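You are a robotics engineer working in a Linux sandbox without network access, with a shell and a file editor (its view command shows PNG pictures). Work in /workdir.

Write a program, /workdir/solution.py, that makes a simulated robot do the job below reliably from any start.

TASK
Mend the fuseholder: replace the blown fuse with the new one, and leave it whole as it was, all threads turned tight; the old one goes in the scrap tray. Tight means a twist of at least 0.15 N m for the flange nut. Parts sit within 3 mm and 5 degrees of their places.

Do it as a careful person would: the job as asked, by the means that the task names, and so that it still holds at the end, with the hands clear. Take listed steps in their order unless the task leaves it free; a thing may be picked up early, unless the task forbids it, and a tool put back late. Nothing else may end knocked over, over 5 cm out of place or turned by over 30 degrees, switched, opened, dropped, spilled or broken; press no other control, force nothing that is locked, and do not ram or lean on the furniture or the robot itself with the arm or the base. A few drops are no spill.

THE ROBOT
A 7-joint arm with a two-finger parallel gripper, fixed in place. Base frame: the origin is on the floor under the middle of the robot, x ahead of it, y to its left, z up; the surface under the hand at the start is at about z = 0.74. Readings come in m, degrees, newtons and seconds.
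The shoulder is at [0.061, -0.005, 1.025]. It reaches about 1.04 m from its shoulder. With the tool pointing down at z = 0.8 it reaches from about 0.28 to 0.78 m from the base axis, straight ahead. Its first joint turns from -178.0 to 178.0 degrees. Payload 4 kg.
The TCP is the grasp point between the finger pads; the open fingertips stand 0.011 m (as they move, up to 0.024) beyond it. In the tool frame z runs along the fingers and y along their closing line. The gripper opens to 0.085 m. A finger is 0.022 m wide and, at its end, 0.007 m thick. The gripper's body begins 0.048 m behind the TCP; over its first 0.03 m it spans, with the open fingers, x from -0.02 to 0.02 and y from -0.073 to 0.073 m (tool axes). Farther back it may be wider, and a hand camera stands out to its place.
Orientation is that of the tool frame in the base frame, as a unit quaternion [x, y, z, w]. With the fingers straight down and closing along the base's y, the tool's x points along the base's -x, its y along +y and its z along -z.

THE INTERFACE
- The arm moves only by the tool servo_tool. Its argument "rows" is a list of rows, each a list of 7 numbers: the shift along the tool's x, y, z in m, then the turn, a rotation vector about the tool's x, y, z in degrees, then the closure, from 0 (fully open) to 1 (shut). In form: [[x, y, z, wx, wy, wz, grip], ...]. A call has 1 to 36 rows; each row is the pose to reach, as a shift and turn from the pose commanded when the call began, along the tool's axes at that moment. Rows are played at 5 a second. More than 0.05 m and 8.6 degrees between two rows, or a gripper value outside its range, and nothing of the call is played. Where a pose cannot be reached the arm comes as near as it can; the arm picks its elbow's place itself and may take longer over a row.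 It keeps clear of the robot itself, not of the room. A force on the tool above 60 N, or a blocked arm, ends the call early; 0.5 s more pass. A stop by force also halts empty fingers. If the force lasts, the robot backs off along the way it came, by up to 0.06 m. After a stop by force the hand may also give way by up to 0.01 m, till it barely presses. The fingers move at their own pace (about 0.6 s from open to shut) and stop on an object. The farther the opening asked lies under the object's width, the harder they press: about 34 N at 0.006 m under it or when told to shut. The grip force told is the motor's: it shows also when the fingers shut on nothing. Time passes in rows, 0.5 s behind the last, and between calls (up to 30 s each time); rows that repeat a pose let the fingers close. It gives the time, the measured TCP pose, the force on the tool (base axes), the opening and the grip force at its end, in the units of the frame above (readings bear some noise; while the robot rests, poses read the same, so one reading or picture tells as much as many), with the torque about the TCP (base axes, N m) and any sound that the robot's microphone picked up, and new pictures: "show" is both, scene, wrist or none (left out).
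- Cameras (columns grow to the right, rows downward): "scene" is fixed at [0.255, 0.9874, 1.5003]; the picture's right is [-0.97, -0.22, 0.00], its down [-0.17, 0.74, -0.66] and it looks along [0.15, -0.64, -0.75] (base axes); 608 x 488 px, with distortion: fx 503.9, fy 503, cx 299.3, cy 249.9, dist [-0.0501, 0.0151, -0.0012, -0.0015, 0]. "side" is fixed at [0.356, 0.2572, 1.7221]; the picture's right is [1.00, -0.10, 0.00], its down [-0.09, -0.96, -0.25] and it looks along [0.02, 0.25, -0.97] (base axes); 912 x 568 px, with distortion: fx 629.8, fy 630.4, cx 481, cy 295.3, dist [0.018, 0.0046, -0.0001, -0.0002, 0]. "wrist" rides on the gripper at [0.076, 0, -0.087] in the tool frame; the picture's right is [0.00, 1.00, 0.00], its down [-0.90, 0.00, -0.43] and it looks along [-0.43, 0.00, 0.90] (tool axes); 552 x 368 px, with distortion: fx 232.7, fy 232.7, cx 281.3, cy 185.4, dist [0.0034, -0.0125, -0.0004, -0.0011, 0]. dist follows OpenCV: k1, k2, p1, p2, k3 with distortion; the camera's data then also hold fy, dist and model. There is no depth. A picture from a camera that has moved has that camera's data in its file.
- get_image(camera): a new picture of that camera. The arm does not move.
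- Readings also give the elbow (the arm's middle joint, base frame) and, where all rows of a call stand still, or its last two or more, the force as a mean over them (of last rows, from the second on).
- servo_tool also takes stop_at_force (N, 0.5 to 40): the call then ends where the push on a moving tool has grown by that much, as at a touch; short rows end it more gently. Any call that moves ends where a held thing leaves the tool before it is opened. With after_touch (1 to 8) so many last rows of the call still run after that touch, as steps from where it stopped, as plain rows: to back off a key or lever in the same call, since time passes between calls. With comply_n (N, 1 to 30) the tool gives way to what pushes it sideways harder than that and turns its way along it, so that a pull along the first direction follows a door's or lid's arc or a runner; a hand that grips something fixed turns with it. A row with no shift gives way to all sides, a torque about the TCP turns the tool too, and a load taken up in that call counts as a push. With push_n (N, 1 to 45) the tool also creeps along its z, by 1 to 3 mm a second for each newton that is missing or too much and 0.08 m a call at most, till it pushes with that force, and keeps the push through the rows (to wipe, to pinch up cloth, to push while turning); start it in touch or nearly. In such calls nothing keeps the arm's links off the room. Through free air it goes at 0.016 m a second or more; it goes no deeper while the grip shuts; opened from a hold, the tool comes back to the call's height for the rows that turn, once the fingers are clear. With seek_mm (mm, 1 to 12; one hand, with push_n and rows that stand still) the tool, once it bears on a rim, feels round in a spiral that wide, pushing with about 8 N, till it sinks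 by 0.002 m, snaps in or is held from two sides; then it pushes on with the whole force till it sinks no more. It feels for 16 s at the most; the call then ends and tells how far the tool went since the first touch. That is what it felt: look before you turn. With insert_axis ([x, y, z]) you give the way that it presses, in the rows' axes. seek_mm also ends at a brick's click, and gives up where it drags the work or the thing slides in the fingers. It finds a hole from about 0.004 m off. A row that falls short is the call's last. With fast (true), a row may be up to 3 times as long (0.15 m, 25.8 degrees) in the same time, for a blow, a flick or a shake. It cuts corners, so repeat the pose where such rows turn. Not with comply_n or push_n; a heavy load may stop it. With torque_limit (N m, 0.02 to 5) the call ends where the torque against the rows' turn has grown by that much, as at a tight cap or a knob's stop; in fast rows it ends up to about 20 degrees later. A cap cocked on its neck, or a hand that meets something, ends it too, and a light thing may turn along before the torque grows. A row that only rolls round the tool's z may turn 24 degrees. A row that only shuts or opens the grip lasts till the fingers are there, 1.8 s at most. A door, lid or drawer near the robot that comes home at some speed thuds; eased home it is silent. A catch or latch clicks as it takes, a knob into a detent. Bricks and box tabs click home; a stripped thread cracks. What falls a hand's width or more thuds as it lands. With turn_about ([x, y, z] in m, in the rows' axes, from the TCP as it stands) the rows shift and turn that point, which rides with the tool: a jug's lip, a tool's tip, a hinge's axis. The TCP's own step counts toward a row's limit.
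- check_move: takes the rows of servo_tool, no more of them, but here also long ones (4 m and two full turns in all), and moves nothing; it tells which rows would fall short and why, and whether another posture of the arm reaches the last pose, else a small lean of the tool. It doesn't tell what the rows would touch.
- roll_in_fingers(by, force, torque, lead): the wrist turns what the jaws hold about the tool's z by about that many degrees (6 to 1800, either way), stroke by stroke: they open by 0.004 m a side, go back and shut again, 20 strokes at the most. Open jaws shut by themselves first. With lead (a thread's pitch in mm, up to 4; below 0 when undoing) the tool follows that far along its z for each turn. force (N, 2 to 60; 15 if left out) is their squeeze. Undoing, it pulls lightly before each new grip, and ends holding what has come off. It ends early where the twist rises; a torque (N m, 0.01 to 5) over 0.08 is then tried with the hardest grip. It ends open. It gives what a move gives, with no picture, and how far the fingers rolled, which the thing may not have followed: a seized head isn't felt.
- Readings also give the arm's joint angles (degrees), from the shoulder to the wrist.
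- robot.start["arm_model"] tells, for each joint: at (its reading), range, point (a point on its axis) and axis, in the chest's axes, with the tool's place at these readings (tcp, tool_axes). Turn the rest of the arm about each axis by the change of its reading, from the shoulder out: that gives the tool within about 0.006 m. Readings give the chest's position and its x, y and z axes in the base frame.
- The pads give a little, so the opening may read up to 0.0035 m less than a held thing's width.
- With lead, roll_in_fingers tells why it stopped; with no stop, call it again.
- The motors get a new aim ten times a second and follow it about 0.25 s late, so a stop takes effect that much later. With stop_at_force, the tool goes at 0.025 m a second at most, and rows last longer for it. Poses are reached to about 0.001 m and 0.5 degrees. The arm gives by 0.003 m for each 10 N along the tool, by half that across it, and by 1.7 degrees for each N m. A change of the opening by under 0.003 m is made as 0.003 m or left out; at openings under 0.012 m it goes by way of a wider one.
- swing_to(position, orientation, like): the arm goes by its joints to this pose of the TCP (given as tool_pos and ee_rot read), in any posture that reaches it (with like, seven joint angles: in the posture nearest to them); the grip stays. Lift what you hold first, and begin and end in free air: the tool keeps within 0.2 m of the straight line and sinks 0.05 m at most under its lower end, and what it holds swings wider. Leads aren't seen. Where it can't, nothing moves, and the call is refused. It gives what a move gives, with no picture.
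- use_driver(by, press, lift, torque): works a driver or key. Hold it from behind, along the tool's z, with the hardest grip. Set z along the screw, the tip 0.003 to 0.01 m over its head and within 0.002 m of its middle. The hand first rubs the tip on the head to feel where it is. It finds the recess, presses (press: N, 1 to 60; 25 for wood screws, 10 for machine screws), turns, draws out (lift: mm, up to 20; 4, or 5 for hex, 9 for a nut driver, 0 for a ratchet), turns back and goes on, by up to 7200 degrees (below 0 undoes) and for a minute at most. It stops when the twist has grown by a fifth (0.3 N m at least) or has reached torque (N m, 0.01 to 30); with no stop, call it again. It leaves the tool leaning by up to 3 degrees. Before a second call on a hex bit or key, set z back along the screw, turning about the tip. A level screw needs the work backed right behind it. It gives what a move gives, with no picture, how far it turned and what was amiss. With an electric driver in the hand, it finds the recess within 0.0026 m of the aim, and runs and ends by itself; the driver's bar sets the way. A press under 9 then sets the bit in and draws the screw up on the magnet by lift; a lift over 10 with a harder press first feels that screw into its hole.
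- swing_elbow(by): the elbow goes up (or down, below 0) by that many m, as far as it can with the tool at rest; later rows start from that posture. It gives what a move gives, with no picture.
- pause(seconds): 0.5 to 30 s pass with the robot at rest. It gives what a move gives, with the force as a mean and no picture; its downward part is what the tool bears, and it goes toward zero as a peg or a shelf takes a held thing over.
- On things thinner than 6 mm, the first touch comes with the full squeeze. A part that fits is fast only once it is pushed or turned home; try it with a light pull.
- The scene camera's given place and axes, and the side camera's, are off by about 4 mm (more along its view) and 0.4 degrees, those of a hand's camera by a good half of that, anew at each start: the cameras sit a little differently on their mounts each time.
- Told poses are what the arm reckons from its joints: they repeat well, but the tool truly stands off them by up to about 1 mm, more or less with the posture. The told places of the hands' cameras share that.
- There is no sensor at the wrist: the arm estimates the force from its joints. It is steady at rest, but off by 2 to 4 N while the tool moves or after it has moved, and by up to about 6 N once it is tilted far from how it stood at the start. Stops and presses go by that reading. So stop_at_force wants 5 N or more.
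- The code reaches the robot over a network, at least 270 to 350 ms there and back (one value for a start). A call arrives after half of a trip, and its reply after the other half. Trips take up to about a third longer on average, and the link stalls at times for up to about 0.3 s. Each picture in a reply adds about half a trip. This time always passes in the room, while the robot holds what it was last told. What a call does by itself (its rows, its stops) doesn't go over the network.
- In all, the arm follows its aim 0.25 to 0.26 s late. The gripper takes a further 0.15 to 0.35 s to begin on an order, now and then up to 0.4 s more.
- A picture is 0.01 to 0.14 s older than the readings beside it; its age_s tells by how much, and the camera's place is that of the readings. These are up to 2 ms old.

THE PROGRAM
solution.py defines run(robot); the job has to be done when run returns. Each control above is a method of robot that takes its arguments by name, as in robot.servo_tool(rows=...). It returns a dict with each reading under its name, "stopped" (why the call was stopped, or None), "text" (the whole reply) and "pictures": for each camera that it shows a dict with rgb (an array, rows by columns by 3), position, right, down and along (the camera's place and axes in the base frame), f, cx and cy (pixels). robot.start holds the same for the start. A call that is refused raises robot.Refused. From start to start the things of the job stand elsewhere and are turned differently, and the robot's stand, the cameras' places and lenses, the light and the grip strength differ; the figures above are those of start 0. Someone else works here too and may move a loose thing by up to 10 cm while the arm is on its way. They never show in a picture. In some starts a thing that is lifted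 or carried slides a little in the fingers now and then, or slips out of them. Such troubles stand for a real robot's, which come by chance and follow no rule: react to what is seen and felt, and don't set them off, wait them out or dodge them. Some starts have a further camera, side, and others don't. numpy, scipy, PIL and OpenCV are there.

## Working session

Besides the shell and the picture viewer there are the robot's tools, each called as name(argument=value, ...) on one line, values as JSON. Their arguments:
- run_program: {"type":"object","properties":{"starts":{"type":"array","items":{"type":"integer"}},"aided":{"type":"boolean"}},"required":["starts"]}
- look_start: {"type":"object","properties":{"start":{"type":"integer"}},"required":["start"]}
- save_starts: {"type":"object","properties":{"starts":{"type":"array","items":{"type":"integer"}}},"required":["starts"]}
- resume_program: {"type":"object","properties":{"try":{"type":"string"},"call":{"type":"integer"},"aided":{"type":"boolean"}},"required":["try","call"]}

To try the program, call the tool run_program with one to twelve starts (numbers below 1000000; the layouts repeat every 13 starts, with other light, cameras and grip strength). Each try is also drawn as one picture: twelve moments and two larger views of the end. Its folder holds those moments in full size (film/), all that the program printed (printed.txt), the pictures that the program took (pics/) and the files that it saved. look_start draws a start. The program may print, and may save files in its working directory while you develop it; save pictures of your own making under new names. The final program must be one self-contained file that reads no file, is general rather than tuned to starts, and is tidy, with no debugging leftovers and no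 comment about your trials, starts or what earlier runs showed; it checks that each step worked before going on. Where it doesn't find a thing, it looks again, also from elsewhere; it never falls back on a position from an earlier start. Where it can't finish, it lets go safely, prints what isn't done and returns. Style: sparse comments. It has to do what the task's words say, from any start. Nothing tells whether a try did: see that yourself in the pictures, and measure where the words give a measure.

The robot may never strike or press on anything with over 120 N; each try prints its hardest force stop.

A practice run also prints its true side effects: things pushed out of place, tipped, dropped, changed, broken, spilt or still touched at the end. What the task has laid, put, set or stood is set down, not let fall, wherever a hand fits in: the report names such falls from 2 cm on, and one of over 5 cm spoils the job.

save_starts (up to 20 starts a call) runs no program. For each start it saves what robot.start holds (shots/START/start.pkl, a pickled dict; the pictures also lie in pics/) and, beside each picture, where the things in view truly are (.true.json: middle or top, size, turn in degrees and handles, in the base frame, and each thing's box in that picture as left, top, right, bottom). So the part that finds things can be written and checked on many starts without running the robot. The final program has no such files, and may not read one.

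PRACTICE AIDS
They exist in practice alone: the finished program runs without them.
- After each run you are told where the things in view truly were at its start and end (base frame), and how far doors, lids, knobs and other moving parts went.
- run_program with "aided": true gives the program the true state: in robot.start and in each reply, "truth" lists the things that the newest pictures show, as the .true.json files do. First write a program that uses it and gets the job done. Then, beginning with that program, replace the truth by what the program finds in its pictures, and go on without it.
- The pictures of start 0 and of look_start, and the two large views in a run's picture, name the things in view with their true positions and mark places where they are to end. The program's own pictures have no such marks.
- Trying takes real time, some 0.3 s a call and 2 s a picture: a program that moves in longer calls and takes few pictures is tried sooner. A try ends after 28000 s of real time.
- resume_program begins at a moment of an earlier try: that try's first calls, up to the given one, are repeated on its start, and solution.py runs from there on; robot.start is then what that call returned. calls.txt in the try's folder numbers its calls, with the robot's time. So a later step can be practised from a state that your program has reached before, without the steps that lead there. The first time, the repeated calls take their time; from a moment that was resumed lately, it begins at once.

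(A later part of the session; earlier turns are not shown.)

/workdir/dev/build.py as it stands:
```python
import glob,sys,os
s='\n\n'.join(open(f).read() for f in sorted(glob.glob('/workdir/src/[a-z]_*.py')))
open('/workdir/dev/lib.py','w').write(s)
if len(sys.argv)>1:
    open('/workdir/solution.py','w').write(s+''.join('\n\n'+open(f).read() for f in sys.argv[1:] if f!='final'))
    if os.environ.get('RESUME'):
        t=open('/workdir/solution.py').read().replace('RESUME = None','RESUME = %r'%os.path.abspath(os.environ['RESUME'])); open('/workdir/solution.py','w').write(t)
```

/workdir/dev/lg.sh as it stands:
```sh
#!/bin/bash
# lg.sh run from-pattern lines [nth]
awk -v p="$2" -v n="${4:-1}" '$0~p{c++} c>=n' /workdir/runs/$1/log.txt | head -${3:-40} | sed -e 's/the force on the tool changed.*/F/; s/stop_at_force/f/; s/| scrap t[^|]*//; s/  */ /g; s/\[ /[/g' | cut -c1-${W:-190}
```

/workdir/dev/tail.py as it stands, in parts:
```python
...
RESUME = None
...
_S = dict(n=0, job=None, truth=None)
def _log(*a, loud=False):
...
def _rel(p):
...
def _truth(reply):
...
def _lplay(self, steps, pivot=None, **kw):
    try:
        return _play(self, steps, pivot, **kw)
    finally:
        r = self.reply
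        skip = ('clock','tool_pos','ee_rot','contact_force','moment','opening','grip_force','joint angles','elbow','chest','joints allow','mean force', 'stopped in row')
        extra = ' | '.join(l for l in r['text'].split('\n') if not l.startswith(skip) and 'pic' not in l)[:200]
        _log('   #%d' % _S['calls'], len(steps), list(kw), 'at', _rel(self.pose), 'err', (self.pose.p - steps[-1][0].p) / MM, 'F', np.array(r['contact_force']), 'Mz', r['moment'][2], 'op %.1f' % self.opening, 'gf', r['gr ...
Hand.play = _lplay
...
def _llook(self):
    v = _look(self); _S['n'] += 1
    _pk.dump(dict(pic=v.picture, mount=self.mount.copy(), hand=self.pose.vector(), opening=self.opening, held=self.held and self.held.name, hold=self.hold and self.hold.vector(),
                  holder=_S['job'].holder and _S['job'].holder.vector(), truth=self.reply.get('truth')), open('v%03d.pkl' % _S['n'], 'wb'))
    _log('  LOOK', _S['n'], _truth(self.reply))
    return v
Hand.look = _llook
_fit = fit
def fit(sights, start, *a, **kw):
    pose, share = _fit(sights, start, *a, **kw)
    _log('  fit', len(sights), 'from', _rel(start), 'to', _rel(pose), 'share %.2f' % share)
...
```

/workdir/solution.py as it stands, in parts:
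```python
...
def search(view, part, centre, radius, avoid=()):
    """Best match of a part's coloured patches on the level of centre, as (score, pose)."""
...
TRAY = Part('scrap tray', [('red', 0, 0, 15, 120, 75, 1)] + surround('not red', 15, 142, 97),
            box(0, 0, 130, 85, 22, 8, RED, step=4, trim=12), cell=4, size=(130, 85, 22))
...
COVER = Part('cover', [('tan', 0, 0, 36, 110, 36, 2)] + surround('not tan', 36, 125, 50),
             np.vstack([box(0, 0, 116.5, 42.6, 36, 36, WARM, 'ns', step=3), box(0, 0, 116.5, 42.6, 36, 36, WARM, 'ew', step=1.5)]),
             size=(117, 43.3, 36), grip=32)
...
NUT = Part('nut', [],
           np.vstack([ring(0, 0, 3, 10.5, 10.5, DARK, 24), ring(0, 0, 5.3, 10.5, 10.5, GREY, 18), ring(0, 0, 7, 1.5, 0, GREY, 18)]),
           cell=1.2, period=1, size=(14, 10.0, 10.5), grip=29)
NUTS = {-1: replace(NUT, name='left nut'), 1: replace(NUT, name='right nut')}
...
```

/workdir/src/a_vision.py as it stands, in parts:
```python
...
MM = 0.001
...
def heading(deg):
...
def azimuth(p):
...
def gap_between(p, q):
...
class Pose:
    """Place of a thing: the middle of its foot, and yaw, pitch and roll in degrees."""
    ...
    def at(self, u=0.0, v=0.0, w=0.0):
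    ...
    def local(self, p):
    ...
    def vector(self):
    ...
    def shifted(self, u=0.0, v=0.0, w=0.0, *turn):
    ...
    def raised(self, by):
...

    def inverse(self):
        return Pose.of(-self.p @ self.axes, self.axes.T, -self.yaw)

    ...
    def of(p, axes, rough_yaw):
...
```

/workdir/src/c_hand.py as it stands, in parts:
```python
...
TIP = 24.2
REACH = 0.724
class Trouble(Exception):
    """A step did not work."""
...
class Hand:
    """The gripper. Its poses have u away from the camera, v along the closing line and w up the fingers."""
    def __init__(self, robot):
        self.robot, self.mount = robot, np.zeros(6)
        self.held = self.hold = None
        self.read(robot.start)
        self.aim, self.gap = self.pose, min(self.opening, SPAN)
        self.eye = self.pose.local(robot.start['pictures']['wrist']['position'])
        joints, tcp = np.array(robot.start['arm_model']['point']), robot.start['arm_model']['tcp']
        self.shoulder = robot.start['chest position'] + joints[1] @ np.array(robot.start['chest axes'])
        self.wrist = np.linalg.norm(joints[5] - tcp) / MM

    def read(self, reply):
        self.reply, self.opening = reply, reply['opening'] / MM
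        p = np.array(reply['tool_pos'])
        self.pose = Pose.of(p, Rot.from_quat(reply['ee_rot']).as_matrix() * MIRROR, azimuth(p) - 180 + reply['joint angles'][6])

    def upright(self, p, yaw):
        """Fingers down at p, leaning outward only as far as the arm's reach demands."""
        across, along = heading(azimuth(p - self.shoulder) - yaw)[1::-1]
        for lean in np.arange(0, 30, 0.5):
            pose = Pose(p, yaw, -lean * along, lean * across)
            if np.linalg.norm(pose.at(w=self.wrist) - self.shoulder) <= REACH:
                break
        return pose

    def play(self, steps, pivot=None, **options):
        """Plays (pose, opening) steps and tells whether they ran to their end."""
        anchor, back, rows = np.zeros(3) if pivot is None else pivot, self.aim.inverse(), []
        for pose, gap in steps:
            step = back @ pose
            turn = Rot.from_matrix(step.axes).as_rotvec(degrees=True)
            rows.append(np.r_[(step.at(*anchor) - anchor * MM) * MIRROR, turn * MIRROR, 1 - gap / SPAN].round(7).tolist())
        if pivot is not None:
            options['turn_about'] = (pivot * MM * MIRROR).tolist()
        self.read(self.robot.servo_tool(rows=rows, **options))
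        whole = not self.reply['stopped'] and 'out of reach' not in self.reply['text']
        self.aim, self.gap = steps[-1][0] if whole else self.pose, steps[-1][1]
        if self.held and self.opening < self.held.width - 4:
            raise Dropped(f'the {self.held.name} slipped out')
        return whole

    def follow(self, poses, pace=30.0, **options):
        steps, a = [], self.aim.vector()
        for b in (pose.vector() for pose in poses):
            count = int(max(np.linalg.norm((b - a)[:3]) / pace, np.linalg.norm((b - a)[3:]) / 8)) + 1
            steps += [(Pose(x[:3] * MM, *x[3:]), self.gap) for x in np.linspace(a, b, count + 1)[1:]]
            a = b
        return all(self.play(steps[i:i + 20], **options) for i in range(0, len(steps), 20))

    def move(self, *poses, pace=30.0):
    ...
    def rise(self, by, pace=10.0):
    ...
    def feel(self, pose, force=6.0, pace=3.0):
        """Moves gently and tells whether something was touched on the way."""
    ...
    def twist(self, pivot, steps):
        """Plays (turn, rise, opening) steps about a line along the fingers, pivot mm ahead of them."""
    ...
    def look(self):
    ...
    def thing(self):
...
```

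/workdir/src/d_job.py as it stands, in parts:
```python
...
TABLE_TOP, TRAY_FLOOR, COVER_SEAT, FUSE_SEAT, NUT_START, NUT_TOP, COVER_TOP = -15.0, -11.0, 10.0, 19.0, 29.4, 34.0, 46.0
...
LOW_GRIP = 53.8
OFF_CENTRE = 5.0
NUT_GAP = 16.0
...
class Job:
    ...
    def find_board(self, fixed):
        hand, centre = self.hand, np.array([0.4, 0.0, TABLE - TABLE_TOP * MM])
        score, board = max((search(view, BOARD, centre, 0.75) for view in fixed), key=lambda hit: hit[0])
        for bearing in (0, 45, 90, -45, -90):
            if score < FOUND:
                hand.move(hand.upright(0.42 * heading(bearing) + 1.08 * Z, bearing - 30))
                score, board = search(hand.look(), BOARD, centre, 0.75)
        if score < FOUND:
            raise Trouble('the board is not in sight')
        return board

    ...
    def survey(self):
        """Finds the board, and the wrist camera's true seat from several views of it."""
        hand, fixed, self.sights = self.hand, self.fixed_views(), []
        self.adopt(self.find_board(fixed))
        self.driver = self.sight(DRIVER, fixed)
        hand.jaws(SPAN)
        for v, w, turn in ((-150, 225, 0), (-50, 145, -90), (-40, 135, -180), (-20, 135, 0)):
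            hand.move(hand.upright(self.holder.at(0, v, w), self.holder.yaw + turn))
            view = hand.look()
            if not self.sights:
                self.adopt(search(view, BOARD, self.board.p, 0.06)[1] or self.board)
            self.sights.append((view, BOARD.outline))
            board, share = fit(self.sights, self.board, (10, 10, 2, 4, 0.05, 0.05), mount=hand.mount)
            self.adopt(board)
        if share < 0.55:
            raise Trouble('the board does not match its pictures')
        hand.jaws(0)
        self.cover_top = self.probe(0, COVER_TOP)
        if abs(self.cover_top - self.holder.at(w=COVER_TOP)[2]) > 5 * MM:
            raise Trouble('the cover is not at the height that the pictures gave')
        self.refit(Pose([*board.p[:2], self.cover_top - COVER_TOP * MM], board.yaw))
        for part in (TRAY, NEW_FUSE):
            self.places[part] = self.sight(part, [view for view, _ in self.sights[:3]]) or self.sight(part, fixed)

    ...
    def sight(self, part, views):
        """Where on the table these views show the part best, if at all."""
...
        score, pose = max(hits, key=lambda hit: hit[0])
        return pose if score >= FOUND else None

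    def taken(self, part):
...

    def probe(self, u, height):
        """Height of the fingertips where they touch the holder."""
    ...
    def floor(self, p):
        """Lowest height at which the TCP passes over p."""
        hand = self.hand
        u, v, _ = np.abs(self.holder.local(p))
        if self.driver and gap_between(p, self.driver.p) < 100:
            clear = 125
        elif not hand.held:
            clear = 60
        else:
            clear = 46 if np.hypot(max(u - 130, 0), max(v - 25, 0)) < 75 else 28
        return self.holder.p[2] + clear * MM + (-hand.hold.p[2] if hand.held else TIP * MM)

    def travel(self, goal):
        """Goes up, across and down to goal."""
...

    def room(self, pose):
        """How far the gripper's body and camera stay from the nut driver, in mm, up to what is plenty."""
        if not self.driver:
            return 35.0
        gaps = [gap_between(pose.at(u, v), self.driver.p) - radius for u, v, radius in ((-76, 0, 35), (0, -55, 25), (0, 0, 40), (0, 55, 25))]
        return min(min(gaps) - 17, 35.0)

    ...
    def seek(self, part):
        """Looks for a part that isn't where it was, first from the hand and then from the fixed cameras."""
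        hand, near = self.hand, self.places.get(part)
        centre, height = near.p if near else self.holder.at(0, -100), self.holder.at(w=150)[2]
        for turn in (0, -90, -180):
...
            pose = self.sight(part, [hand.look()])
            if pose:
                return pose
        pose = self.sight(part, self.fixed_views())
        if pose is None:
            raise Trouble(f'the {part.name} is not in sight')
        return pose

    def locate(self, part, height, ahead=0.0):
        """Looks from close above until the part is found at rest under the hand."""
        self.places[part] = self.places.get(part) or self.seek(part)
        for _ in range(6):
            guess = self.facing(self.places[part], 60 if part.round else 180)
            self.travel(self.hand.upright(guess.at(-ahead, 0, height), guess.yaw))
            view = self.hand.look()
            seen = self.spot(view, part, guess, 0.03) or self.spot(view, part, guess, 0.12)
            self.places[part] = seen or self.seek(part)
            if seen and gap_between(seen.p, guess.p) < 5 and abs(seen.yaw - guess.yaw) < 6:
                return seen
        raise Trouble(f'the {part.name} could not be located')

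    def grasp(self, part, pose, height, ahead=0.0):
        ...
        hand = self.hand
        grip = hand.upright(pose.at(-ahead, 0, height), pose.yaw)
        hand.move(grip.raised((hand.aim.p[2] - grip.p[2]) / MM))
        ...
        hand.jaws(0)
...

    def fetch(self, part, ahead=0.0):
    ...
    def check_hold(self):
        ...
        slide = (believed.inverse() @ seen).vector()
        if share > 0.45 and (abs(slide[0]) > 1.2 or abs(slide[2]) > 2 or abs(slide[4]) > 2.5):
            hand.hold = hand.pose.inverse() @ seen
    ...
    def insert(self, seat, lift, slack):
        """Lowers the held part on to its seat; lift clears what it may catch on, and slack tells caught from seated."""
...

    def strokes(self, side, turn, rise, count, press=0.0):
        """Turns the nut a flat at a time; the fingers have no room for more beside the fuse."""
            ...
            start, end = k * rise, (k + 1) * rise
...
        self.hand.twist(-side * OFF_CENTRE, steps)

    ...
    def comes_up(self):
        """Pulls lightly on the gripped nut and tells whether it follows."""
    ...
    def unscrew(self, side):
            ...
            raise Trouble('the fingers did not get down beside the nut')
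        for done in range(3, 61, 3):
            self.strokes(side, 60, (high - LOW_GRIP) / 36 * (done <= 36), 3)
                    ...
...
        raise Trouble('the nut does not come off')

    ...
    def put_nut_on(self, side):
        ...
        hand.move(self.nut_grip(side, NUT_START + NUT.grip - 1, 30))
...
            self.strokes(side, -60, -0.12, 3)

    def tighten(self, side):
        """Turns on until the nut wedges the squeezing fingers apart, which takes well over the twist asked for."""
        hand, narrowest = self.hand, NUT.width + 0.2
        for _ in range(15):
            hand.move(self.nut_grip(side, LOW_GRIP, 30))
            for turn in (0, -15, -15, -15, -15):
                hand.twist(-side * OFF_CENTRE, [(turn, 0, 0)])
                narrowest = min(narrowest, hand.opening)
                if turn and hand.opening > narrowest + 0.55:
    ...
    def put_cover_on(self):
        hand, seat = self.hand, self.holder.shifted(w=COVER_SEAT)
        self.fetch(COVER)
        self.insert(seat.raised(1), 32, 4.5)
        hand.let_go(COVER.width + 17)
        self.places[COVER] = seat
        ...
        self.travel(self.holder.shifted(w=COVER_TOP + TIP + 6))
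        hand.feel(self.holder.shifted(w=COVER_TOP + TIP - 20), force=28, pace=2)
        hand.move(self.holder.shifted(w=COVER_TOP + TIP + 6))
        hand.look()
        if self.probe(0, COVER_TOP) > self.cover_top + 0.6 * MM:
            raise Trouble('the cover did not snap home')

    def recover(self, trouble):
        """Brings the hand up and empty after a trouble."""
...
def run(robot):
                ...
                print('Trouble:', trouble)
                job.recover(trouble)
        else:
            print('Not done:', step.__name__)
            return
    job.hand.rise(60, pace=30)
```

View /workdir/runs/020_start3/film.png

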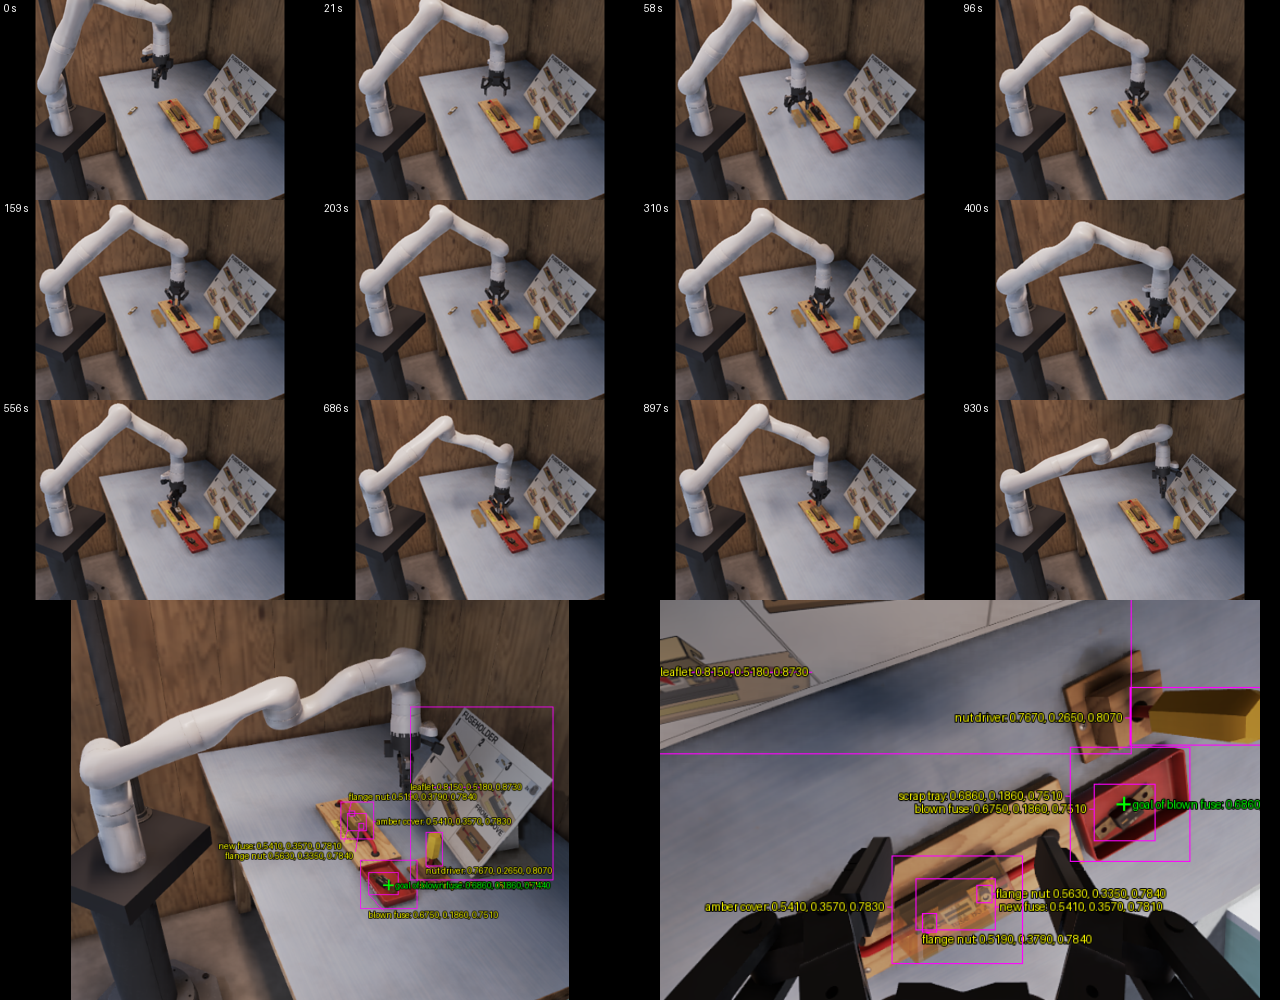

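```bash
cd /workdir
python - <<'E'
s=open('/workdir/src/c_hand.py').read()
a=s.index('    def upright'); b=s.index('    def play')
s=s[:a]+'''    def reachable(self, pose):
        """The pose, leaning outward as far as the arm's reach demands."""
        axis = heading(azimuth(pose.p - self.shoulder) - 90)
        for lean in np.arange(0, 25, 0.25):
            leant = Pose.of(pose.p, Rot.from_rotvec(lean * axis, degrees=True).as_matrix() @ pose.axes, pose.yaw)
            if np.linalg.norm(leant.at(w=self.wrist) - self.shoulder) <= REACH:
                break
        return leant

'''+s[b:]
s=s.replace('''        steps, a = [], self.aim.vector()
        for b in (pose.vector() for pose in poses):
            count = int(max(np.linalg.norm((b - a)[:3]) / pace, np.linalg.norm((b - a)[3:]) / 8)) + 1
            steps += [(Pose(x[:3] * MM, *x[3:]), self.gap) for x in np.linspace(a, b, count + 1)[1:]]
            a = b
''','''        steps, last = [], self.aim
        for pose in map(self.reachable, poses):
            steps += [(between, self.gap) for between in last.way_to(pose, pace, 8)]
            last = pose
''')
s=s.replace('''        self.reply, self.opening = reply, reply['opening'] / MM
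''','''        self.reply, self.opening = reply, reply['opening'] / MM
        self.snapped |= 'snap' in reply['text']
''')
s=s.replace('''        self.held = self.hold = None
''','''        self.held = self.hold = None
        self.snapped = False
''')
open('/workdir/src/c_hand.py','w').write(s)

s=open('/workdir/src/a_vision.py').read()
s=s.replace('''    def inverse(self):''','''    def way_to(self, other, pace, turn):
        a, b = self.vector(), other.vector()
        count = int(max(np.linalg.norm((b - a)[:3]) / pace, np.linalg.norm((b - a)[3:]) / turn)) + 1
        return [Pose(x[:3] * MM, *x[3:]) for x in np.linspace(a, b, count + 1)[1:]]

    def inverse(self):''')
open('/workdir/src/a_vision.py','w').write(s)

s=open('/workdir/src/d_job.py').read()
def rep(a,b,n=1):
    global s
    assert s.count(a)>=1,a
    s=s.replace(a,b)
rep("hand.move(hand.upright(0.42 * heading(bearing) + 1.08 * Z, bearing - 30))","hand.move(Pose(0.42 * heading(bearing) + 1.08 * Z, bearing - 30))")
rep("hand.move(hand.upright(self.holder.at(0, v, w), self.holder.yaw + turn))","hand.move(self.holder.shifted(0, v, w, turn))")
rep("self.travel(hand.upright(np.r_[centre[:2], height], self.holder.yaw + turn))","self.travel(Pose([*centre[:2], height], self.holder.yaw + turn))")
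rep("self.travel(self.hand.upright(guess.at(-ahead, 0, height), guess.yaw))","self.travel(guess.shifted(-ahead, 0, height))")
rep("grip = hand.upright(pose.at(-ahead, 0, height), pose.yaw)","grip = pose.shifted(-ahead, 0, height)")
a=s.index("        hand = self.hand\n        a, b = hand.aim.vector(), goal.vector()"); b=s.index("    def room")
s=s[:a]+'''        start, way = self.hand.aim, []
        if gap_between(start.p, goal.p) > 6 or abs(goal.yaw - start.yaw) > 6:
            way = [pose.raised(max(self.floor(pose.p) - pose.p[2], 0) / MM) for pose in [start, *start.way_to(goal, 25, 7)]]
        self.hand.move(*way, goal)

'''+s[b:]
rep('''        finder = search if part.patches else match
        hits = [finder(view, part, self.holder.at(w=TABLE_TOP), 0.55, [(self.holder, 300, 120), *self.taken(part)]) for view in views]
''','''        finder, avoid = search if part.patches else match, [(self.holder, 300, 120), *self.taken(part)]
        hits = [finder(view, part, self.holder.at(0, -80, TABLE_TOP), 0.5, avoid) for view in views]
''')
rep('''        return [(pose, *other.size[:2]) for other, pose in self.places.items() if pose and other is not part and other is not TRAY]
''','''        """Where the part can't be: on other parts, or back at the leaflet, whose drawings look like it."""
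        others = [(pose, *other.size[:2]) for other, pose in self.places.items() if pose and other is not part and other is not TRAY]
        return others + [(self.holder.shifted(0, 660), 2000, 1000)]
''')
a=s.index("        for done in range(3, 61, 3):"); b=s.index("        raise Trouble('the nut does not come off')")
s=s[:a]+'''        for _ in range(10):
            self.strokes(side, 60, (high - LOW_GRIP) / 33, 3)
        for _ in range(20):
            hand.twist(-side * OFF_CENTRE, [(turn, 0, 0) for turn in (0, 20, 40, 60)])
            if abs(hand.opening - NUT.width) > 2:
                raise Trouble('the nut is not between the fingers')
            if self.comes_up():
                hand.held, hand.hold = NUTS[side], Pose(np.array([-side * OFF_CENTRE, 0, -NUT.grip]) * MM)
                return hand.rise(8, pace=4)
            hand.twist(-side * OFF_CENTRE, [(turn, 0, NUT_GAP) for turn in (0, -20, -40, -60)])
'''+s[b:]
rep('''    def strokes(self, side, turn, rise, count, press=0.0):''','''    def strokes(self, side, turn, rise, count):''')
rep('''            steps += [(0, start, 0)] + [(0, start - press, 0)] * (press > 0) + [(turn * j / 3, end - press, 0) for j in (1, 2, 3)]
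            steps += [(turn, end, 0), (turn, end, NUT_GAP)] + [(turn * j / 3, end, NUT_GAP) for j in (2, 1, 0, 0)]
''','''            steps += [(0, start, 0)] + [(turn * j / 3, end, 0) for j in (1, 2, 3, 3)] + [(turn * j / 3, end, NUT_GAP) for j in (3, 2, 1, 0, 0)]
''')
rep("if share > 0.45 and (abs","if share > 0.45 and not part.round and (abs")
rep('''        self.fetch(COVER)
        self.insert(seat.raised(1), 32, 4.5)''','''        self.fetch(COVER)
        hand.snapped = False
        self.insert(seat.raised(1), 32, 4.5)''')
rep('''        hand.feel(self.holder.shifted(w=COVER_TOP + TIP - 20), force=28, pace=2)
        hand.move(self.holder.shifted(w=COVER_TOP + TIP + 6))
        hand.look()
        if self.probe(0, COVER_TOP) > self.cover_top + 0.6 * MM:
''','''        for force in (28, 38):
            if not hand.snapped:
                hand.feel(self.holder.shifted(w=COVER_TOP + TIP - 25), force=force, pace=2)
                hand.move(self.holder.shifted(w=COVER_TOP + TIP + 6))
        if self.probe(0, COVER_TOP) > self.cover_top + (1.5 if hand.snapped else 0.4) * MM:
''')
rep('''                job.recover(trouble)
''','''                try:
                    job.recover(trouble)
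                except Trouble as more:
                    print('Trouble:', more)
''')
open('/workdir/src/d_job.py','w').write(s)

s=open('/workdir/dev/tail.py').read()
s=s.replace("(r['stopped'] or '')[:90], extra)","'el %.2f' % r['elbow'][2], (r['stopped'] or '').replace('the force on the tool changed by as much as was asked', 'F').replace('; the commanded pose is now the measured one', '')[:90], extra)")
s=s.replace("    _log('  LOOK', _S['n'], _truth(self.reply))","""    _log('  LOOK', _S['n'], _truth(self.reply))
    if self.held and self.reply.get('truth'):
        b = self.thing()
        t = min((t for t in self.reply['truth'] if 'centre' in t), key=lambda t: np.linalg.norm(np.array(t['centre']) - b.at(w=self.held.size[2] / 2)))
        d = b.local(np.array(t['centre'])) - (0, 0, self.held.size[2] / 2)
        _log('  HOLD', self.held.name, 'true-believed', d, 'tilt', t.get('tilt'), loud=np.abs(d).max() > 2.2 or t.get('tilt', 0) > 2)""")
s=s.replace("_fit = fit\n","""_let = Hand.let_go
def _llet(self, gap):
    _log('  LETGO', self.held.name, _rel(self.thing()))
    _let(self, gap)
Hand.let_go = _llet
_fit = fit
""")
open('/workdir/dev/tail.py','w').write(s)
E
grep -n upright src/*.py; python dev/build.py dev/tail.py && python -c "import ast;ast.parse(open('solution.py').read())"
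```

```text
(no output)
```

run_program(starts=[2,5,7,8,9,10,11,12], aided=true)

```text
start 2: the program ran to its end; ended at 969 s after 332 calls; force stops 0; side effects: none; picture: runs/021_start2/film.png
truly, at the start (base frame, m): new fuse middle [0.315, 0.581, 0.747], turned -103.0 degrees; flange nut middle [0.555, 0.485, 0.784], turned -45.0 degrees; flange nut middle [0.598, 0.441, 0.784], turned -45.0 degrees; amber cover middle [0.576, 0.463, 0.783], turned -45.0 degrees; blown fuse middle [0.576, 0.463, 0.781], turned -45.0 degrees; scrap tray top [0.685, 0.251, 0.744], turned -35.0 degrees; scrap tray middle [0.685, 0.251, 0.751], turned -35.0 degrees; nut driver middle [0.803, 0.371, 0.807], turned -45.0 degrees
truly, at the end (base frame, m): new fuse middle [0.576, 0.463, 0.781], turned -45.0 degrees; flange nut middle [0.555, 0.485, 0.784], turned -2.0 degrees; flange nut middle [0.598, 0.441, 0.784], turned -3.0 degrees; amber cover middle [0.576, 0.463, 0.783], turned -45.0 degrees; blown fuse middle [0.679, 0.256, 0.751], turned -35.0 degrees; scrap tray top [0.685, 0.251, 0.744], turned -35.0 degrees; nut driver middle [0.803, 0.371, 0.807], turned -45.0 degrees; scrap tray middle [0.685, 0.251, 0.751], turned -35.0 degrees; leaflet middle [0.795, 0.643, 0.873], turned -33.0 degrees
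 969.2 END holder [576.4 462.8 755.  -45.    0.    0. ] mount [ 1.1 -1.5 -5.9  0.1  0.   0. ] cpu 6

start 5: the program ran to its end; ended at 904 s after 332 calls; force stops 0; side effects: none; picture: runs/021_start5/film.png
truly, at the start (base frame, m): new fuse middle [0.55, 0.341, 0.747], turned 136.0 degrees; flange nut middle [0.585, 0.1, 0.784], turned -90.0 degrees; flange nut middle [0.585, 0.039, 0.784], turned -90.0 degrees; amber cover middle [0.585, 0.07, 0.783], turned -90.0 degrees; blown fuse middle [0.585, 0.07, 0.781], turned -90.0 degrees; scrap tray top [0.458, -0.119, 0.744], turned -65.0 degrees; scrap tray middle [0.458, -0.119, 0.751], turned -65.0 degrees; nut driver middle [0.68, -0.155, 0.807], turned -90.0 degrees
truly, at the end (base frame, m): new fuse middle [0.584, 0.07, 0.781], turned 90.0 degrees; flange nut middle [0.585, 0.1, 0.784], turned -47.0 degrees; flange nut middle [0.585, 0.039, 0.784], turned -48.0 degrees; amber cover middle [0.585, 0.07, 0.783], turned -90.0 degrees; blown fuse middle [0.454, -0.112, 0.751], turned -66.0 degrees; scrap tray top [0.458, -0.119, 0.744], turned -65.0 degrees; nut driver middle [0.68, -0.155, 0.807], turned -90.0 degrees; scrap tray middle [0.458, -0.119, 0.751], turned -65.0 degrees; leaflet middle [0.937, -0.015, 0.873], turned -101.0 degrees
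 903.9 END holder [584.9  69.2 754.8 -90.1   0.    0. ] mount [ 1.8  1.3  2.2  0.1 -0.2 -0.1] cpu 6

start 7: the program ran to its end; ended at 897 s after 334 calls; force stops 0; side effects: none; picture: runs/021_start7/film.png
truly, at the start (base frame, m): new fuse middle [0.421, 0.626, 0.747], turned 4.0 degrees; flange nut middle [0.449, 0.449, 0.784], turned -45.0 degrees; flange nut middle [0.492, 0.406, 0.784], turned -45.0 degrees; amber cover middle [0.47, 0.428, 0.783], turned -45.0 degrees; blown fuse middle [0.47, 0.428, 0.781], turned -45.0 degrees; scrap tray top [0.607, 0.2, 0.744], turned -40.0 degrees
truly, at the end (base frame, m): new fuse middle [0.47, 0.428, 0.781], turned -45.0 degrees; flange nut middle [0.449, 0.449, 0.784], turned 0.0 degrees; flange nut middle [0.492, 0.406, 0.784], turned 0.0 degrees; amber cover middle [0.47, 0.428, 0.783], turned -45.0 degrees; blown fuse middle [0.602, 0.205, 0.751], turned -40.0 degrees; scrap tray top [0.607, 0.2, 0.744], turned -40.0 degrees; nut driver middle [0.697, 0.336, 0.807], turned -45.0 degrees; scrap tray middle [0.607, 0.2, 0.751], turned -40.0 degrees; leaflet middle [0.759, 0.536, 0.873], turned -32.0 degrees
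 897.3 END holder [470.4 427.2 754.7 -45.2   0.    0. ] mount [ 2.1  3.3 -0.2 -0.  -0.  -0.1] cpu 7

start 8: the program ran to its end; ended at 913 s after 333 calls; force stops 0; side effects: none; picture: runs/021_start8/film.png
truly, at the start (base frame, m): new fuse middle [0.371, 0.348, 0.747], turned -23.0 degrees; flange nut middle [0.585, 0.1, 0.784], turned -90.0 degrees; flange nut middle [0.585, 0.039, 0.784], turned -90.0 degrees; amber cover middle [0.585, 0.07, 0.783], turned -90.0 degrees; blown fuse middle [0.585, 0.07, 0.781], turned -90.0 degrees; scrap tray top [0.558, -0.17, 0.744], turned -99.0 degrees; scrap tray middle [0.558, -0.17, 0.751], turned -99.0 degrees; nut driver middle [0.68, -0.155, 0.807], turned -90.0 degrees; leaflet middle [0.792, 0.185, 0.873], turned -71.0 degrees
truly, at the end (base frame, m): new fuse middle [0.585, 0.07, 0.781], turned -91.0 degrees; flange nut middle [0.585, 0.101, 0.784], turned -52.0 degrees; flange nut middle [0.585, 0.039, 0.784], turned -53.0 degrees; amber cover middle [0.585, 0.07, 0.783], turned -90.0 degrees; blown fuse middle [0.552, -0.16, 0.751], turned -115.0 degrees; scrap tray top [0.558, -0.17, 0.744], turned -99.0 degrees; leaflet middle [0.792, 0.185, 0.873], turned -71.0 degrees; nut driver middle [0.68, -0.155, 0.807], turned -90.0 degrees; scrap tray middle [0.558, -0.17, 0.751], turned -99.0 degrees
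 912.9 END holder [584.2  69.9 754.5 -90.1   0.    0. ] mount [-1.8 -0.9  2.2 -0.2  0.4 -0.2] cpu 6

start 9: the program ran to its end; ended at 909 s after 334 calls; force stops 0; side effects: none; picture: runs/021_start9/film.png
truly, at the start (base frame, m): new fuse middle [0.231, 0.511, 0.747], turned 32.0 degrees; flange nut middle [0.378, 0.52, 0.784], turned -45.0 degrees; flange nut middle [0.421, 0.477, 0.784], turned -45.0 degrees; amber cover middle [0.4, 0.499, 0.783], turned -45.0 degrees; blown fuse middle [0.4, 0.499, 0.781], turned -45.0 degrees; scrap tray top [0.538, 0.3, 0.744], turned -22.0 degrees; scrap tray middle [0.538, 0.3, 0.751], turned -22.0 degrees; nut driver middle [0.626, 0.407, 0.807], turned -45.0 degrees
truly, at the end (base frame, m): new fuse middle [0.399, 0.498, 0.781], turned -45.0 degrees; flange nut middle [0.378, 0.52, 0.784], turned -2.0 degrees; flange nut middle [0.421, 0.477, 0.784], turned -3.0 degrees; amber cover middle [0.4, 0.499, 0.783], turned -45.0 degrees; blown fuse middle [0.531, 0.303, 0.751], turned -22.0 degrees; scrap tray top [0.538, 0.301, 0.744], turned -22.0 degrees; nut driver middle [0.626, 0.407, 0.807], turned -45.0 degrees; scrap tray middle [0.538, 0.301, 0.751], turned -22.0 degrees; leaflet middle [0.689, 0.635, 0.873], turned -33.0 degrees
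 458.6   HOLD new fuse true-believed [ 1.   0.4 -3.4] tilt 0
 908.8 END holder [399.  498.8 755.1 -45.    0.    0. ] mount [ 1.1 -2.4  0.9  0.2 -0.  -0.2] cpu 6

start 10: the program ran to its end; ended at 968 s after 339 calls; force stops 0; side effects: none; picture: runs/021_start10/film.png
truly, at the start (base frame, m): new fuse middle [0.286, 0.652, 0.747], turned -158.0 degrees; flange nut middle [0.484, 0.555, 0.784], turned -45.0 degrees; flange nut middle [0.527, 0.512, 0.784], turned -45.0 degrees; amber cover middle [0.506, 0.534, 0.783], turned -45.0 degrees; blown fuse middle [0.506, 0.534, 0.781], turned -45.0 degrees; scrap tray top [0.664, 0.33, 0.744], turned -33.0 degrees
truly, at the end (base frame, m): new fuse middle [0.506, 0.534, 0.781], turned 135.0 degrees; flange nut middle [0.484, 0.555, 0.784], turned -6.0 degrees; flange nut middle [0.527, 0.512, 0.784], turned -8.0 degrees; amber cover middle [0.506, 0.534, 0.783], turned -45.0 degrees; blown fuse middle [0.653, 0.326, 0.751], turned -48.0 degrees; scrap tray top [0.663, 0.329, 0.744], turned -33.0 degrees; nut driver middle [0.732, 0.442, 0.807], turned -45.0 degrees; scrap tray middle [0.663, 0.329, 0.751], turned -33.0 degrees; leaflet middle [0.706, 0.754, 0.873], turned -62.0 degrees
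 939.2   HOLD cover true-believed [ 0.4  0.8 -4.7] tilt 0
 968.0 END holder [505.7 533.4 754.8 -45.    0.    0. ] mount [ 0.4  1.4 -2.3  0.  -0.2  0.1] cpu 6

start 11: the program ran to its end; ended at 886 s after 337 calls; force stops 0; side effects: none; picture: runs/021_start11/film.png
truly, at the start (base frame, m): new fuse middle [0.393, 0.008, 0.747], turned 77.0 degrees; flange nut middle [0.585, 0.0, 0.784], turned -90.0 degrees; flange nut middle [0.585, -0.061, 0.784], turned -90.0 degrees; amber cover middle [0.585, -0.03, 0.783], turned -90.0 degrees; blown fuse middle [0.585, -0.03, 0.781], turned -90.0 degrees; scrap tray top [0.489, -0.25, 0.744], turned -84.0 degrees; leaflet middle [0.794, 0.098, 0.873], turned -70.0 degrees
truly, at the end (base frame, m): new fuse middle [0.585, -0.03, 0.781], turned 90.0 degrees; flange nut middle [0.585, 0.0, 0.784], turned -44.0 degrees; flange nut middle [0.585, -0.061, 0.784], turned -46.0 degrees; amber cover middle [0.585, -0.03, 0.783], turned -90.0 degrees; blown fuse middle [0.489, -0.242, 0.751], turned -84.0 degrees; scrap tray top [0.489, -0.25, 0.744], turned -84.0 degrees; leaflet middle [0.794, 0.098, 0.873], turned -70.0 degrees; nut driver middle [0.68, -0.255, 0.807], turned -90.0 degrees; scrap tray middle [0.489, -0.25, 0.751], turned -84.0 degrees
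 885.6 END holder [584.6 -30.2 754.8 -90.2   0.    0. ] mount [-0.6 -0.7 -2.2  0.  -0.1  0.1] cpu 6

start 12: the program ran to its end; ended at 945 s after 331 calls; force stops 0; side effects: none; picture: runs/021_start12/film.png
truly, at the start (base frame, m): new fuse middle [0.46, 0.289, 0.747], turned -93.0 degrees; flange nut middle [0.59, 0.449, 0.784], turned -45.0 degrees; flange nut middle [0.633, 0.406, 0.784], turned -45.0 degrees; amber cover middle [0.612, 0.428, 0.783], turned -45.0 degrees; blown fuse middle [0.612, 0.428, 0.781], turned -45.0 degrees; scrap tray top [0.688, 0.163, 0.744], turned -37.0 degrees
truly, at the end (base frame, m): new fuse middle [0.611, 0.427, 0.781], turned -45.0 degrees; flange nut middle [0.59, 0.449, 0.784], turned -2.0 degrees; flange nut middle [0.633, 0.406, 0.784], turned -2.0 degrees; amber cover middle [0.612, 0.428, 0.783], turned -45.0 degrees; blown fuse middle [0.681, 0.167, 0.751], turned -36.0 degrees; scrap tray top [0.689, 0.163, 0.744], turned -37.0 degrees; nut driver middle [0.838, 0.336, 0.807], turned -45.0 degrees; leaflet middle [0.738, 0.674, 0.873], turned -48.0 degrees; scrap tray middle [0.689, 0.163, 0.751], turned -37.0 degrees
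 945.1 END holder [612.  427.3 755.  -45.2   0.    0. ] mount [-2.7 -1.3 -2.7  0.  -0.2 -0.2] cpu 6
```

```bash
cd /workdir && cp solution.py dev/sol_021.py && cat > dev/stats.py <<'E'
import sys,re,glob,numpy as np
for d in sys.argv[1:]:
  for f in sorted(glob.glob(f'/workdir/runs/{d}*/log.txt')):
    L=open(f).read().split('\n'); o=f.split('/')[-2]
    el=[float(m[1]) for l in L if (m:=re.search(r' el ([\d.]+)',l))]
    o+=' el %.2f-%.2f'%(min(el),max(el))
    gf=[float(m[1]) for l in L if (m:=re.search(r'op (?:9\.\d|10\.\d) gf ([\d.]+)',l))]; o+=' gf %.0f'%np.median(gf) if gf else ''
    o+=' letgo w:'+' '.join('%.1f'%float(re.search(r'\[(.*)\]',l)[1].split()[2]) for l in L if 'LETGO' in l)
    o+=' pulls %d'%sum('> comes_up' in l for l in L)
    for i,l in enumerate(L):
        if '> probe' in l and '31.0' in l:
            P=[re.search(r'Mz (\S+) op (\S+)',x) for x in L[i-6:i-2]]
            if all(P): o+=' | '+' '.join('%s/%s'%(p[1],p[2]) for p in P)
    o+=' holds %d'%sum('> check_hold' in l for l in L)
    print(o)
E
python dev/stats.py 021; W=170 dev/lg.sh 021_start9 "> grasp new fuse" 26 | grep -v LOOK;  W=170 dev/lg.sh 021_start10 "> put_cover_on" 34 | tail -22| grep -v LOOK
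```

```text
021_start10 el 1.14-1.44 gf 43 letgo w:-15.3 -2.1 -0.6 -10.7 18.7 29.3 29.1 10.3 pulls 16 | -0.17/10.1 0.1/10.4 0.24/10.9 -0.05/16.5 | -0.08/10.1 0.14/10.4 0.07/11.2 -0.07/16.0 holds 9
021_start11 el 1.22-1.43 gf 30 letgo w:-15.2 -1.2 -0.6 -11.3 21.1 29.1 29.6 11.4 pulls 16 | -0.11/9.9 -0.12/10.4 -0.14/11.2 -0.27/16.1 | -0.09/9.9 -0.12/10.4 0.07/11.2 -0.13/16.1 holds 8
021_start12 el 1.14-1.42 gf 36 letgo w:-15.3 -1.1 -0.4 -10.9 19.1 29.2 29.1 10.9 pulls 16 | 0.01/9.9 0.22/10.3 0.18/10.8 -0.02/15.6 | 0.02/9.9 0.12/10.3 0.19/10.8 0.05/15.6 holds 8
021_start2 el 1.15-1.40 gf 37 letgo w:-15.2 -1.0 -0.1 -10.5 18.9 29.0 29.0 10.8 pulls 16 | 0.16/9.9 0.23/10.4 0.27/10.9 0.09/15.7 | -0.03/9.9 0.28/10.4 0.17/10.9 0.01/15.7 holds 8
021_start5 el 1.17-1.43 gf 37 letgo w:-15.1 -0.3 -0.3 -11.1 18.9 29.0 29.4 11.5 pulls 16 | 0.01/9.9 -0.01/10.2 0.25/10.9 0.06/15.7 | 0.0/9.9 0.21/10.2 0.16/10.9 0.03/15.7 holds 8
021_start7 el 1.10-1.42 gf 29 letgo w:-14.9 -1.2 0.4 -11.1 19.1 29.4 29.3 10.1 pulls 16 | -0.14/10.0 0.01/10.5 0.04/11.2 -0.1/16.0 | -0.16/10.0 0.01/10.5 -0.11/11.2 -0.17/16.0 holds 8
021_start8 el 1.19-1.43 gf 45 letgo w:-15.0 -1.9 -1.2 -11.1 19.3 29.3 29.6 10.3 pulls 16 | -0.15/10.0 0.1/10.0 0.13/10.8 -0.08/16.4 | 0.04/10.0 0.05/10.4 0.03/11.2 -0.11/15.9 holds 8
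021_start9 el 1.19-1.41 gf 37 letgo w:-15.2 -0.4 -0.2 -10.9 19.0 29.1 29.2 9.5 pulls 16 | 0.05/9.9 0.23/10.2 0.06/10.9 -0.01/15.7 | -0.03/9.9 0.1/10.2 0.17/10.9 -0.01/15.7 holds 8
 444.9 > grasp new fuse 27 0.0
 446.2 #150 1 [] at [-128.8 -110.5 57.7 76.8 0.1 0.1] err [-0.3 0. -0.2] F [-0.5 0.2 0.7] Mz 0.05 op 41.9 gf 0.1 el 1.22 
 449.1 #151 10 ['f'] at [-129. -110.6 11.8 76.8 0.1 0.1] err [-0.5 0.1 -0.2] F [0.3 -0.5 0.3] Mz 0.06 op 41.9 gf 0.0 el 1.20 
 451.1 #152 1 [] at [-128.8 -110.4 11.9 76.8 0.1 0.1] err [-0.3 0.1 -0.1] F [0.5 -0.5 0.1] Mz 0.06 op 22.1 gf 36.4 el 1.20 
 451.1 < grasp None
 452.8 #153 4 [] at [-128.3 -110.8 27.2 76.8 0.1 0.1] err [-0.2 -0.5 0.2] F [0.1 0. -0.6] Mz -0.1 op 22.1 gf 37.2 el 1.21 
 452.8 > check_hold
 453.8 #154 1 ['show'] at [-128.5 -110.8 26.8 76.8 0.1 0.1] err [-0.3 -0.4 -0.2] F [0. 0. -0.6] Mz -0.11 op 22.1 gf 36.6 el 1.21 
 453.8 HOLD new fuse true-believed [-0.1 -0.3 0. ] tilt 0
 453.8 fit 1 from [-128.5 -110.6 -0.1 76.8 0. 0.1] to [-128.4 -110.7 0.4 76.7 0.4 0.2] share 0.95
 453.8 < check_hold None
 453.8 > insert 22 6
 457.5 #155 13 [] at [-0.6 0.5 68. -0.1 0.1 -0. ] err [0. 0.7 0.1] F [1.4 0.8 0.5] Mz -0.08 op 22.1 gf 37.0 el 1.23 
 457.5 > check_hold
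 458.6 #156 1 ['show'] at [-0.6 0.5 68.2 0. 0.1 -0. ] err [0. 0.7 0.3] F [1.5 0.8 0.5] Mz -0.08 op 22.1 gf 36.7 el 1.23 
 458.6 HOLD new fuse true-believed [1. 0.4 -3.4] tilt 0
 458.6 fit 1 from [-0.5 0.5 41.3 0. 0. -0. ] to [0.2 0.5 38.4 0. 0.1 -0.1] share 0.88
 458.6 < check_hold None
 459.9 #157 1 [] at [-0.6 0.8 69. 0. 0.1 -0. ] err [0.8 0.3 0.2] F [1.2 0.6 -0.3] Mz -0.05 op 22.1 gf 36.7 el 1.23 
 463.6 #158 15 ['f'] at [-0.4 -0.5 48.8 0. 0.1 -0. ] err [0.1 -0.8 8. ] F [-0.3 -0.9 1. ] Mz 0.11 op 22.1 gf 36.9 el 1.22 stopped in row 14: F; the commanded pose now lie
 465.3 #159 5 ['f'] at [-0.1 0.6 48.8 0. -0.1 0. ] err [1. -0.2 8. ] F [0.4 -1. 0.7] Mz 0.06 op 22.1 gf 36.4 el 1.22 stopped in row 4: F; the commanded pose now lies on t
 465.3 < insert None
 465.3 LETGO new fuse [0.8 0.6 19. 0. -0.1 0. ]
 466.8 #160 1 [] at [-0.3 0. 49.2 0. -0.1 0. ] err [-0.5 -0.3 0.4] F [-0.3 -1. 1.1] Mz 0.0 op 34.9 gf 0.1 el 1.22 
 933.0 < grasp None
 934.6 #321 4 [] at [-1.3 -114.2 31.7 -0.6 -0. -0.1] err [0.2 0.6 -0.3] F [-0.7 0.4 -1.3] Mz -0.15 op 43.7 gf 42.9 el 1.25 
 934.6 > check_hold
 935.7 #322 1 ['show'] at [-1.3 -114.4 31.5 -0.6 -0.1 -0.2] err [0.1 0.5 -0.5] F [-0.8 0.5 -1.5] Mz -0.16 op 43.7 gf 43.0 el 1.25 
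 935.7 HOLD cover true-believed [0.3 -0.2 0.3] tilt 0
 935.7 fit 1 from [-1.1 -114.5 -0.1 -0.6 -0. -0.2] to [-0.8 -114.4 0.3 -0.4 -0.5 -0.2] share 0.92
 935.7 < check_hold None
 935.7 > insert 32 4.5
 938.2 #323 7 [] at [-0.8 -0.2 74. 0. 0.1 0.1] err [-0.5 0.3 -0.6] F [-1.1 -0.6 -0.9] Mz -0.21 op 43.1 gf 42.6 el 1.18 
 938.2 > check_hold
 939.2 #324 1 ['show'] at [-0.8 -0.2 74.5 0. 0.1 0.1] err [-0.5 0.3 -0.1] F [-1.3 -0.6 -1. ] Mz -0.22 op 43.1 gf 42.3 el 1.18 
 939.2 HOLD cover true-believed [0.4 0.8 -4.7] tilt 0
 939.2 fit 1 from [-0.7 -0.1 42.9 0. 0.2 0.1] to [1.6 -0.1 37.3 -0.1 0.1 0. ] share 0.57
 939.2 < check_hold None
 940.5 #325 1 [] at [-2.3 -0.6 79. 0.5 0.1 0.1] err [-0.3 -0.4 0.8] F [-0.1 0.2 -1.5] Mz -0.19 op 43.1 gf 42.3 el 1.18 
 944.8 #326 20 ['f'] at [-1.3 0.6 51.9 0.4 0. 0.1] err [1.3 -0.3 11.7] F [0.8 -2. 0.2] Mz -0.24 op 43.1 gf 42.3 el 1.17 stopped in row 17: F; the commanded pose now lies 
 946.8 #327 6 ['f'] at [-1.2 -0.2 47.5 0.3 -0.1 0. ] err [0.8 -0.9 7.3] F [1. -0.9 0.9] Mz -0.19 op 43.1 gf 42.9 el 1.17 stopped in row 6: F; the commanded pose now lies 
 948.6 #328 4 ['f'] at [-1.3 0.1 47.5 0. -0.3 -0. ] err [0.9 -0.6 7.3] F [1.6 -2.3 1.7] Mz -0.24 op 43.1 gf 42.5 el 1.16 stopped in row 4: F; the commanded pose now lies 
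 948.6 < insert None
 948.6 LETGO cover [1.3 0.2 10.3 -0.1 -0.3 -0. ]
```

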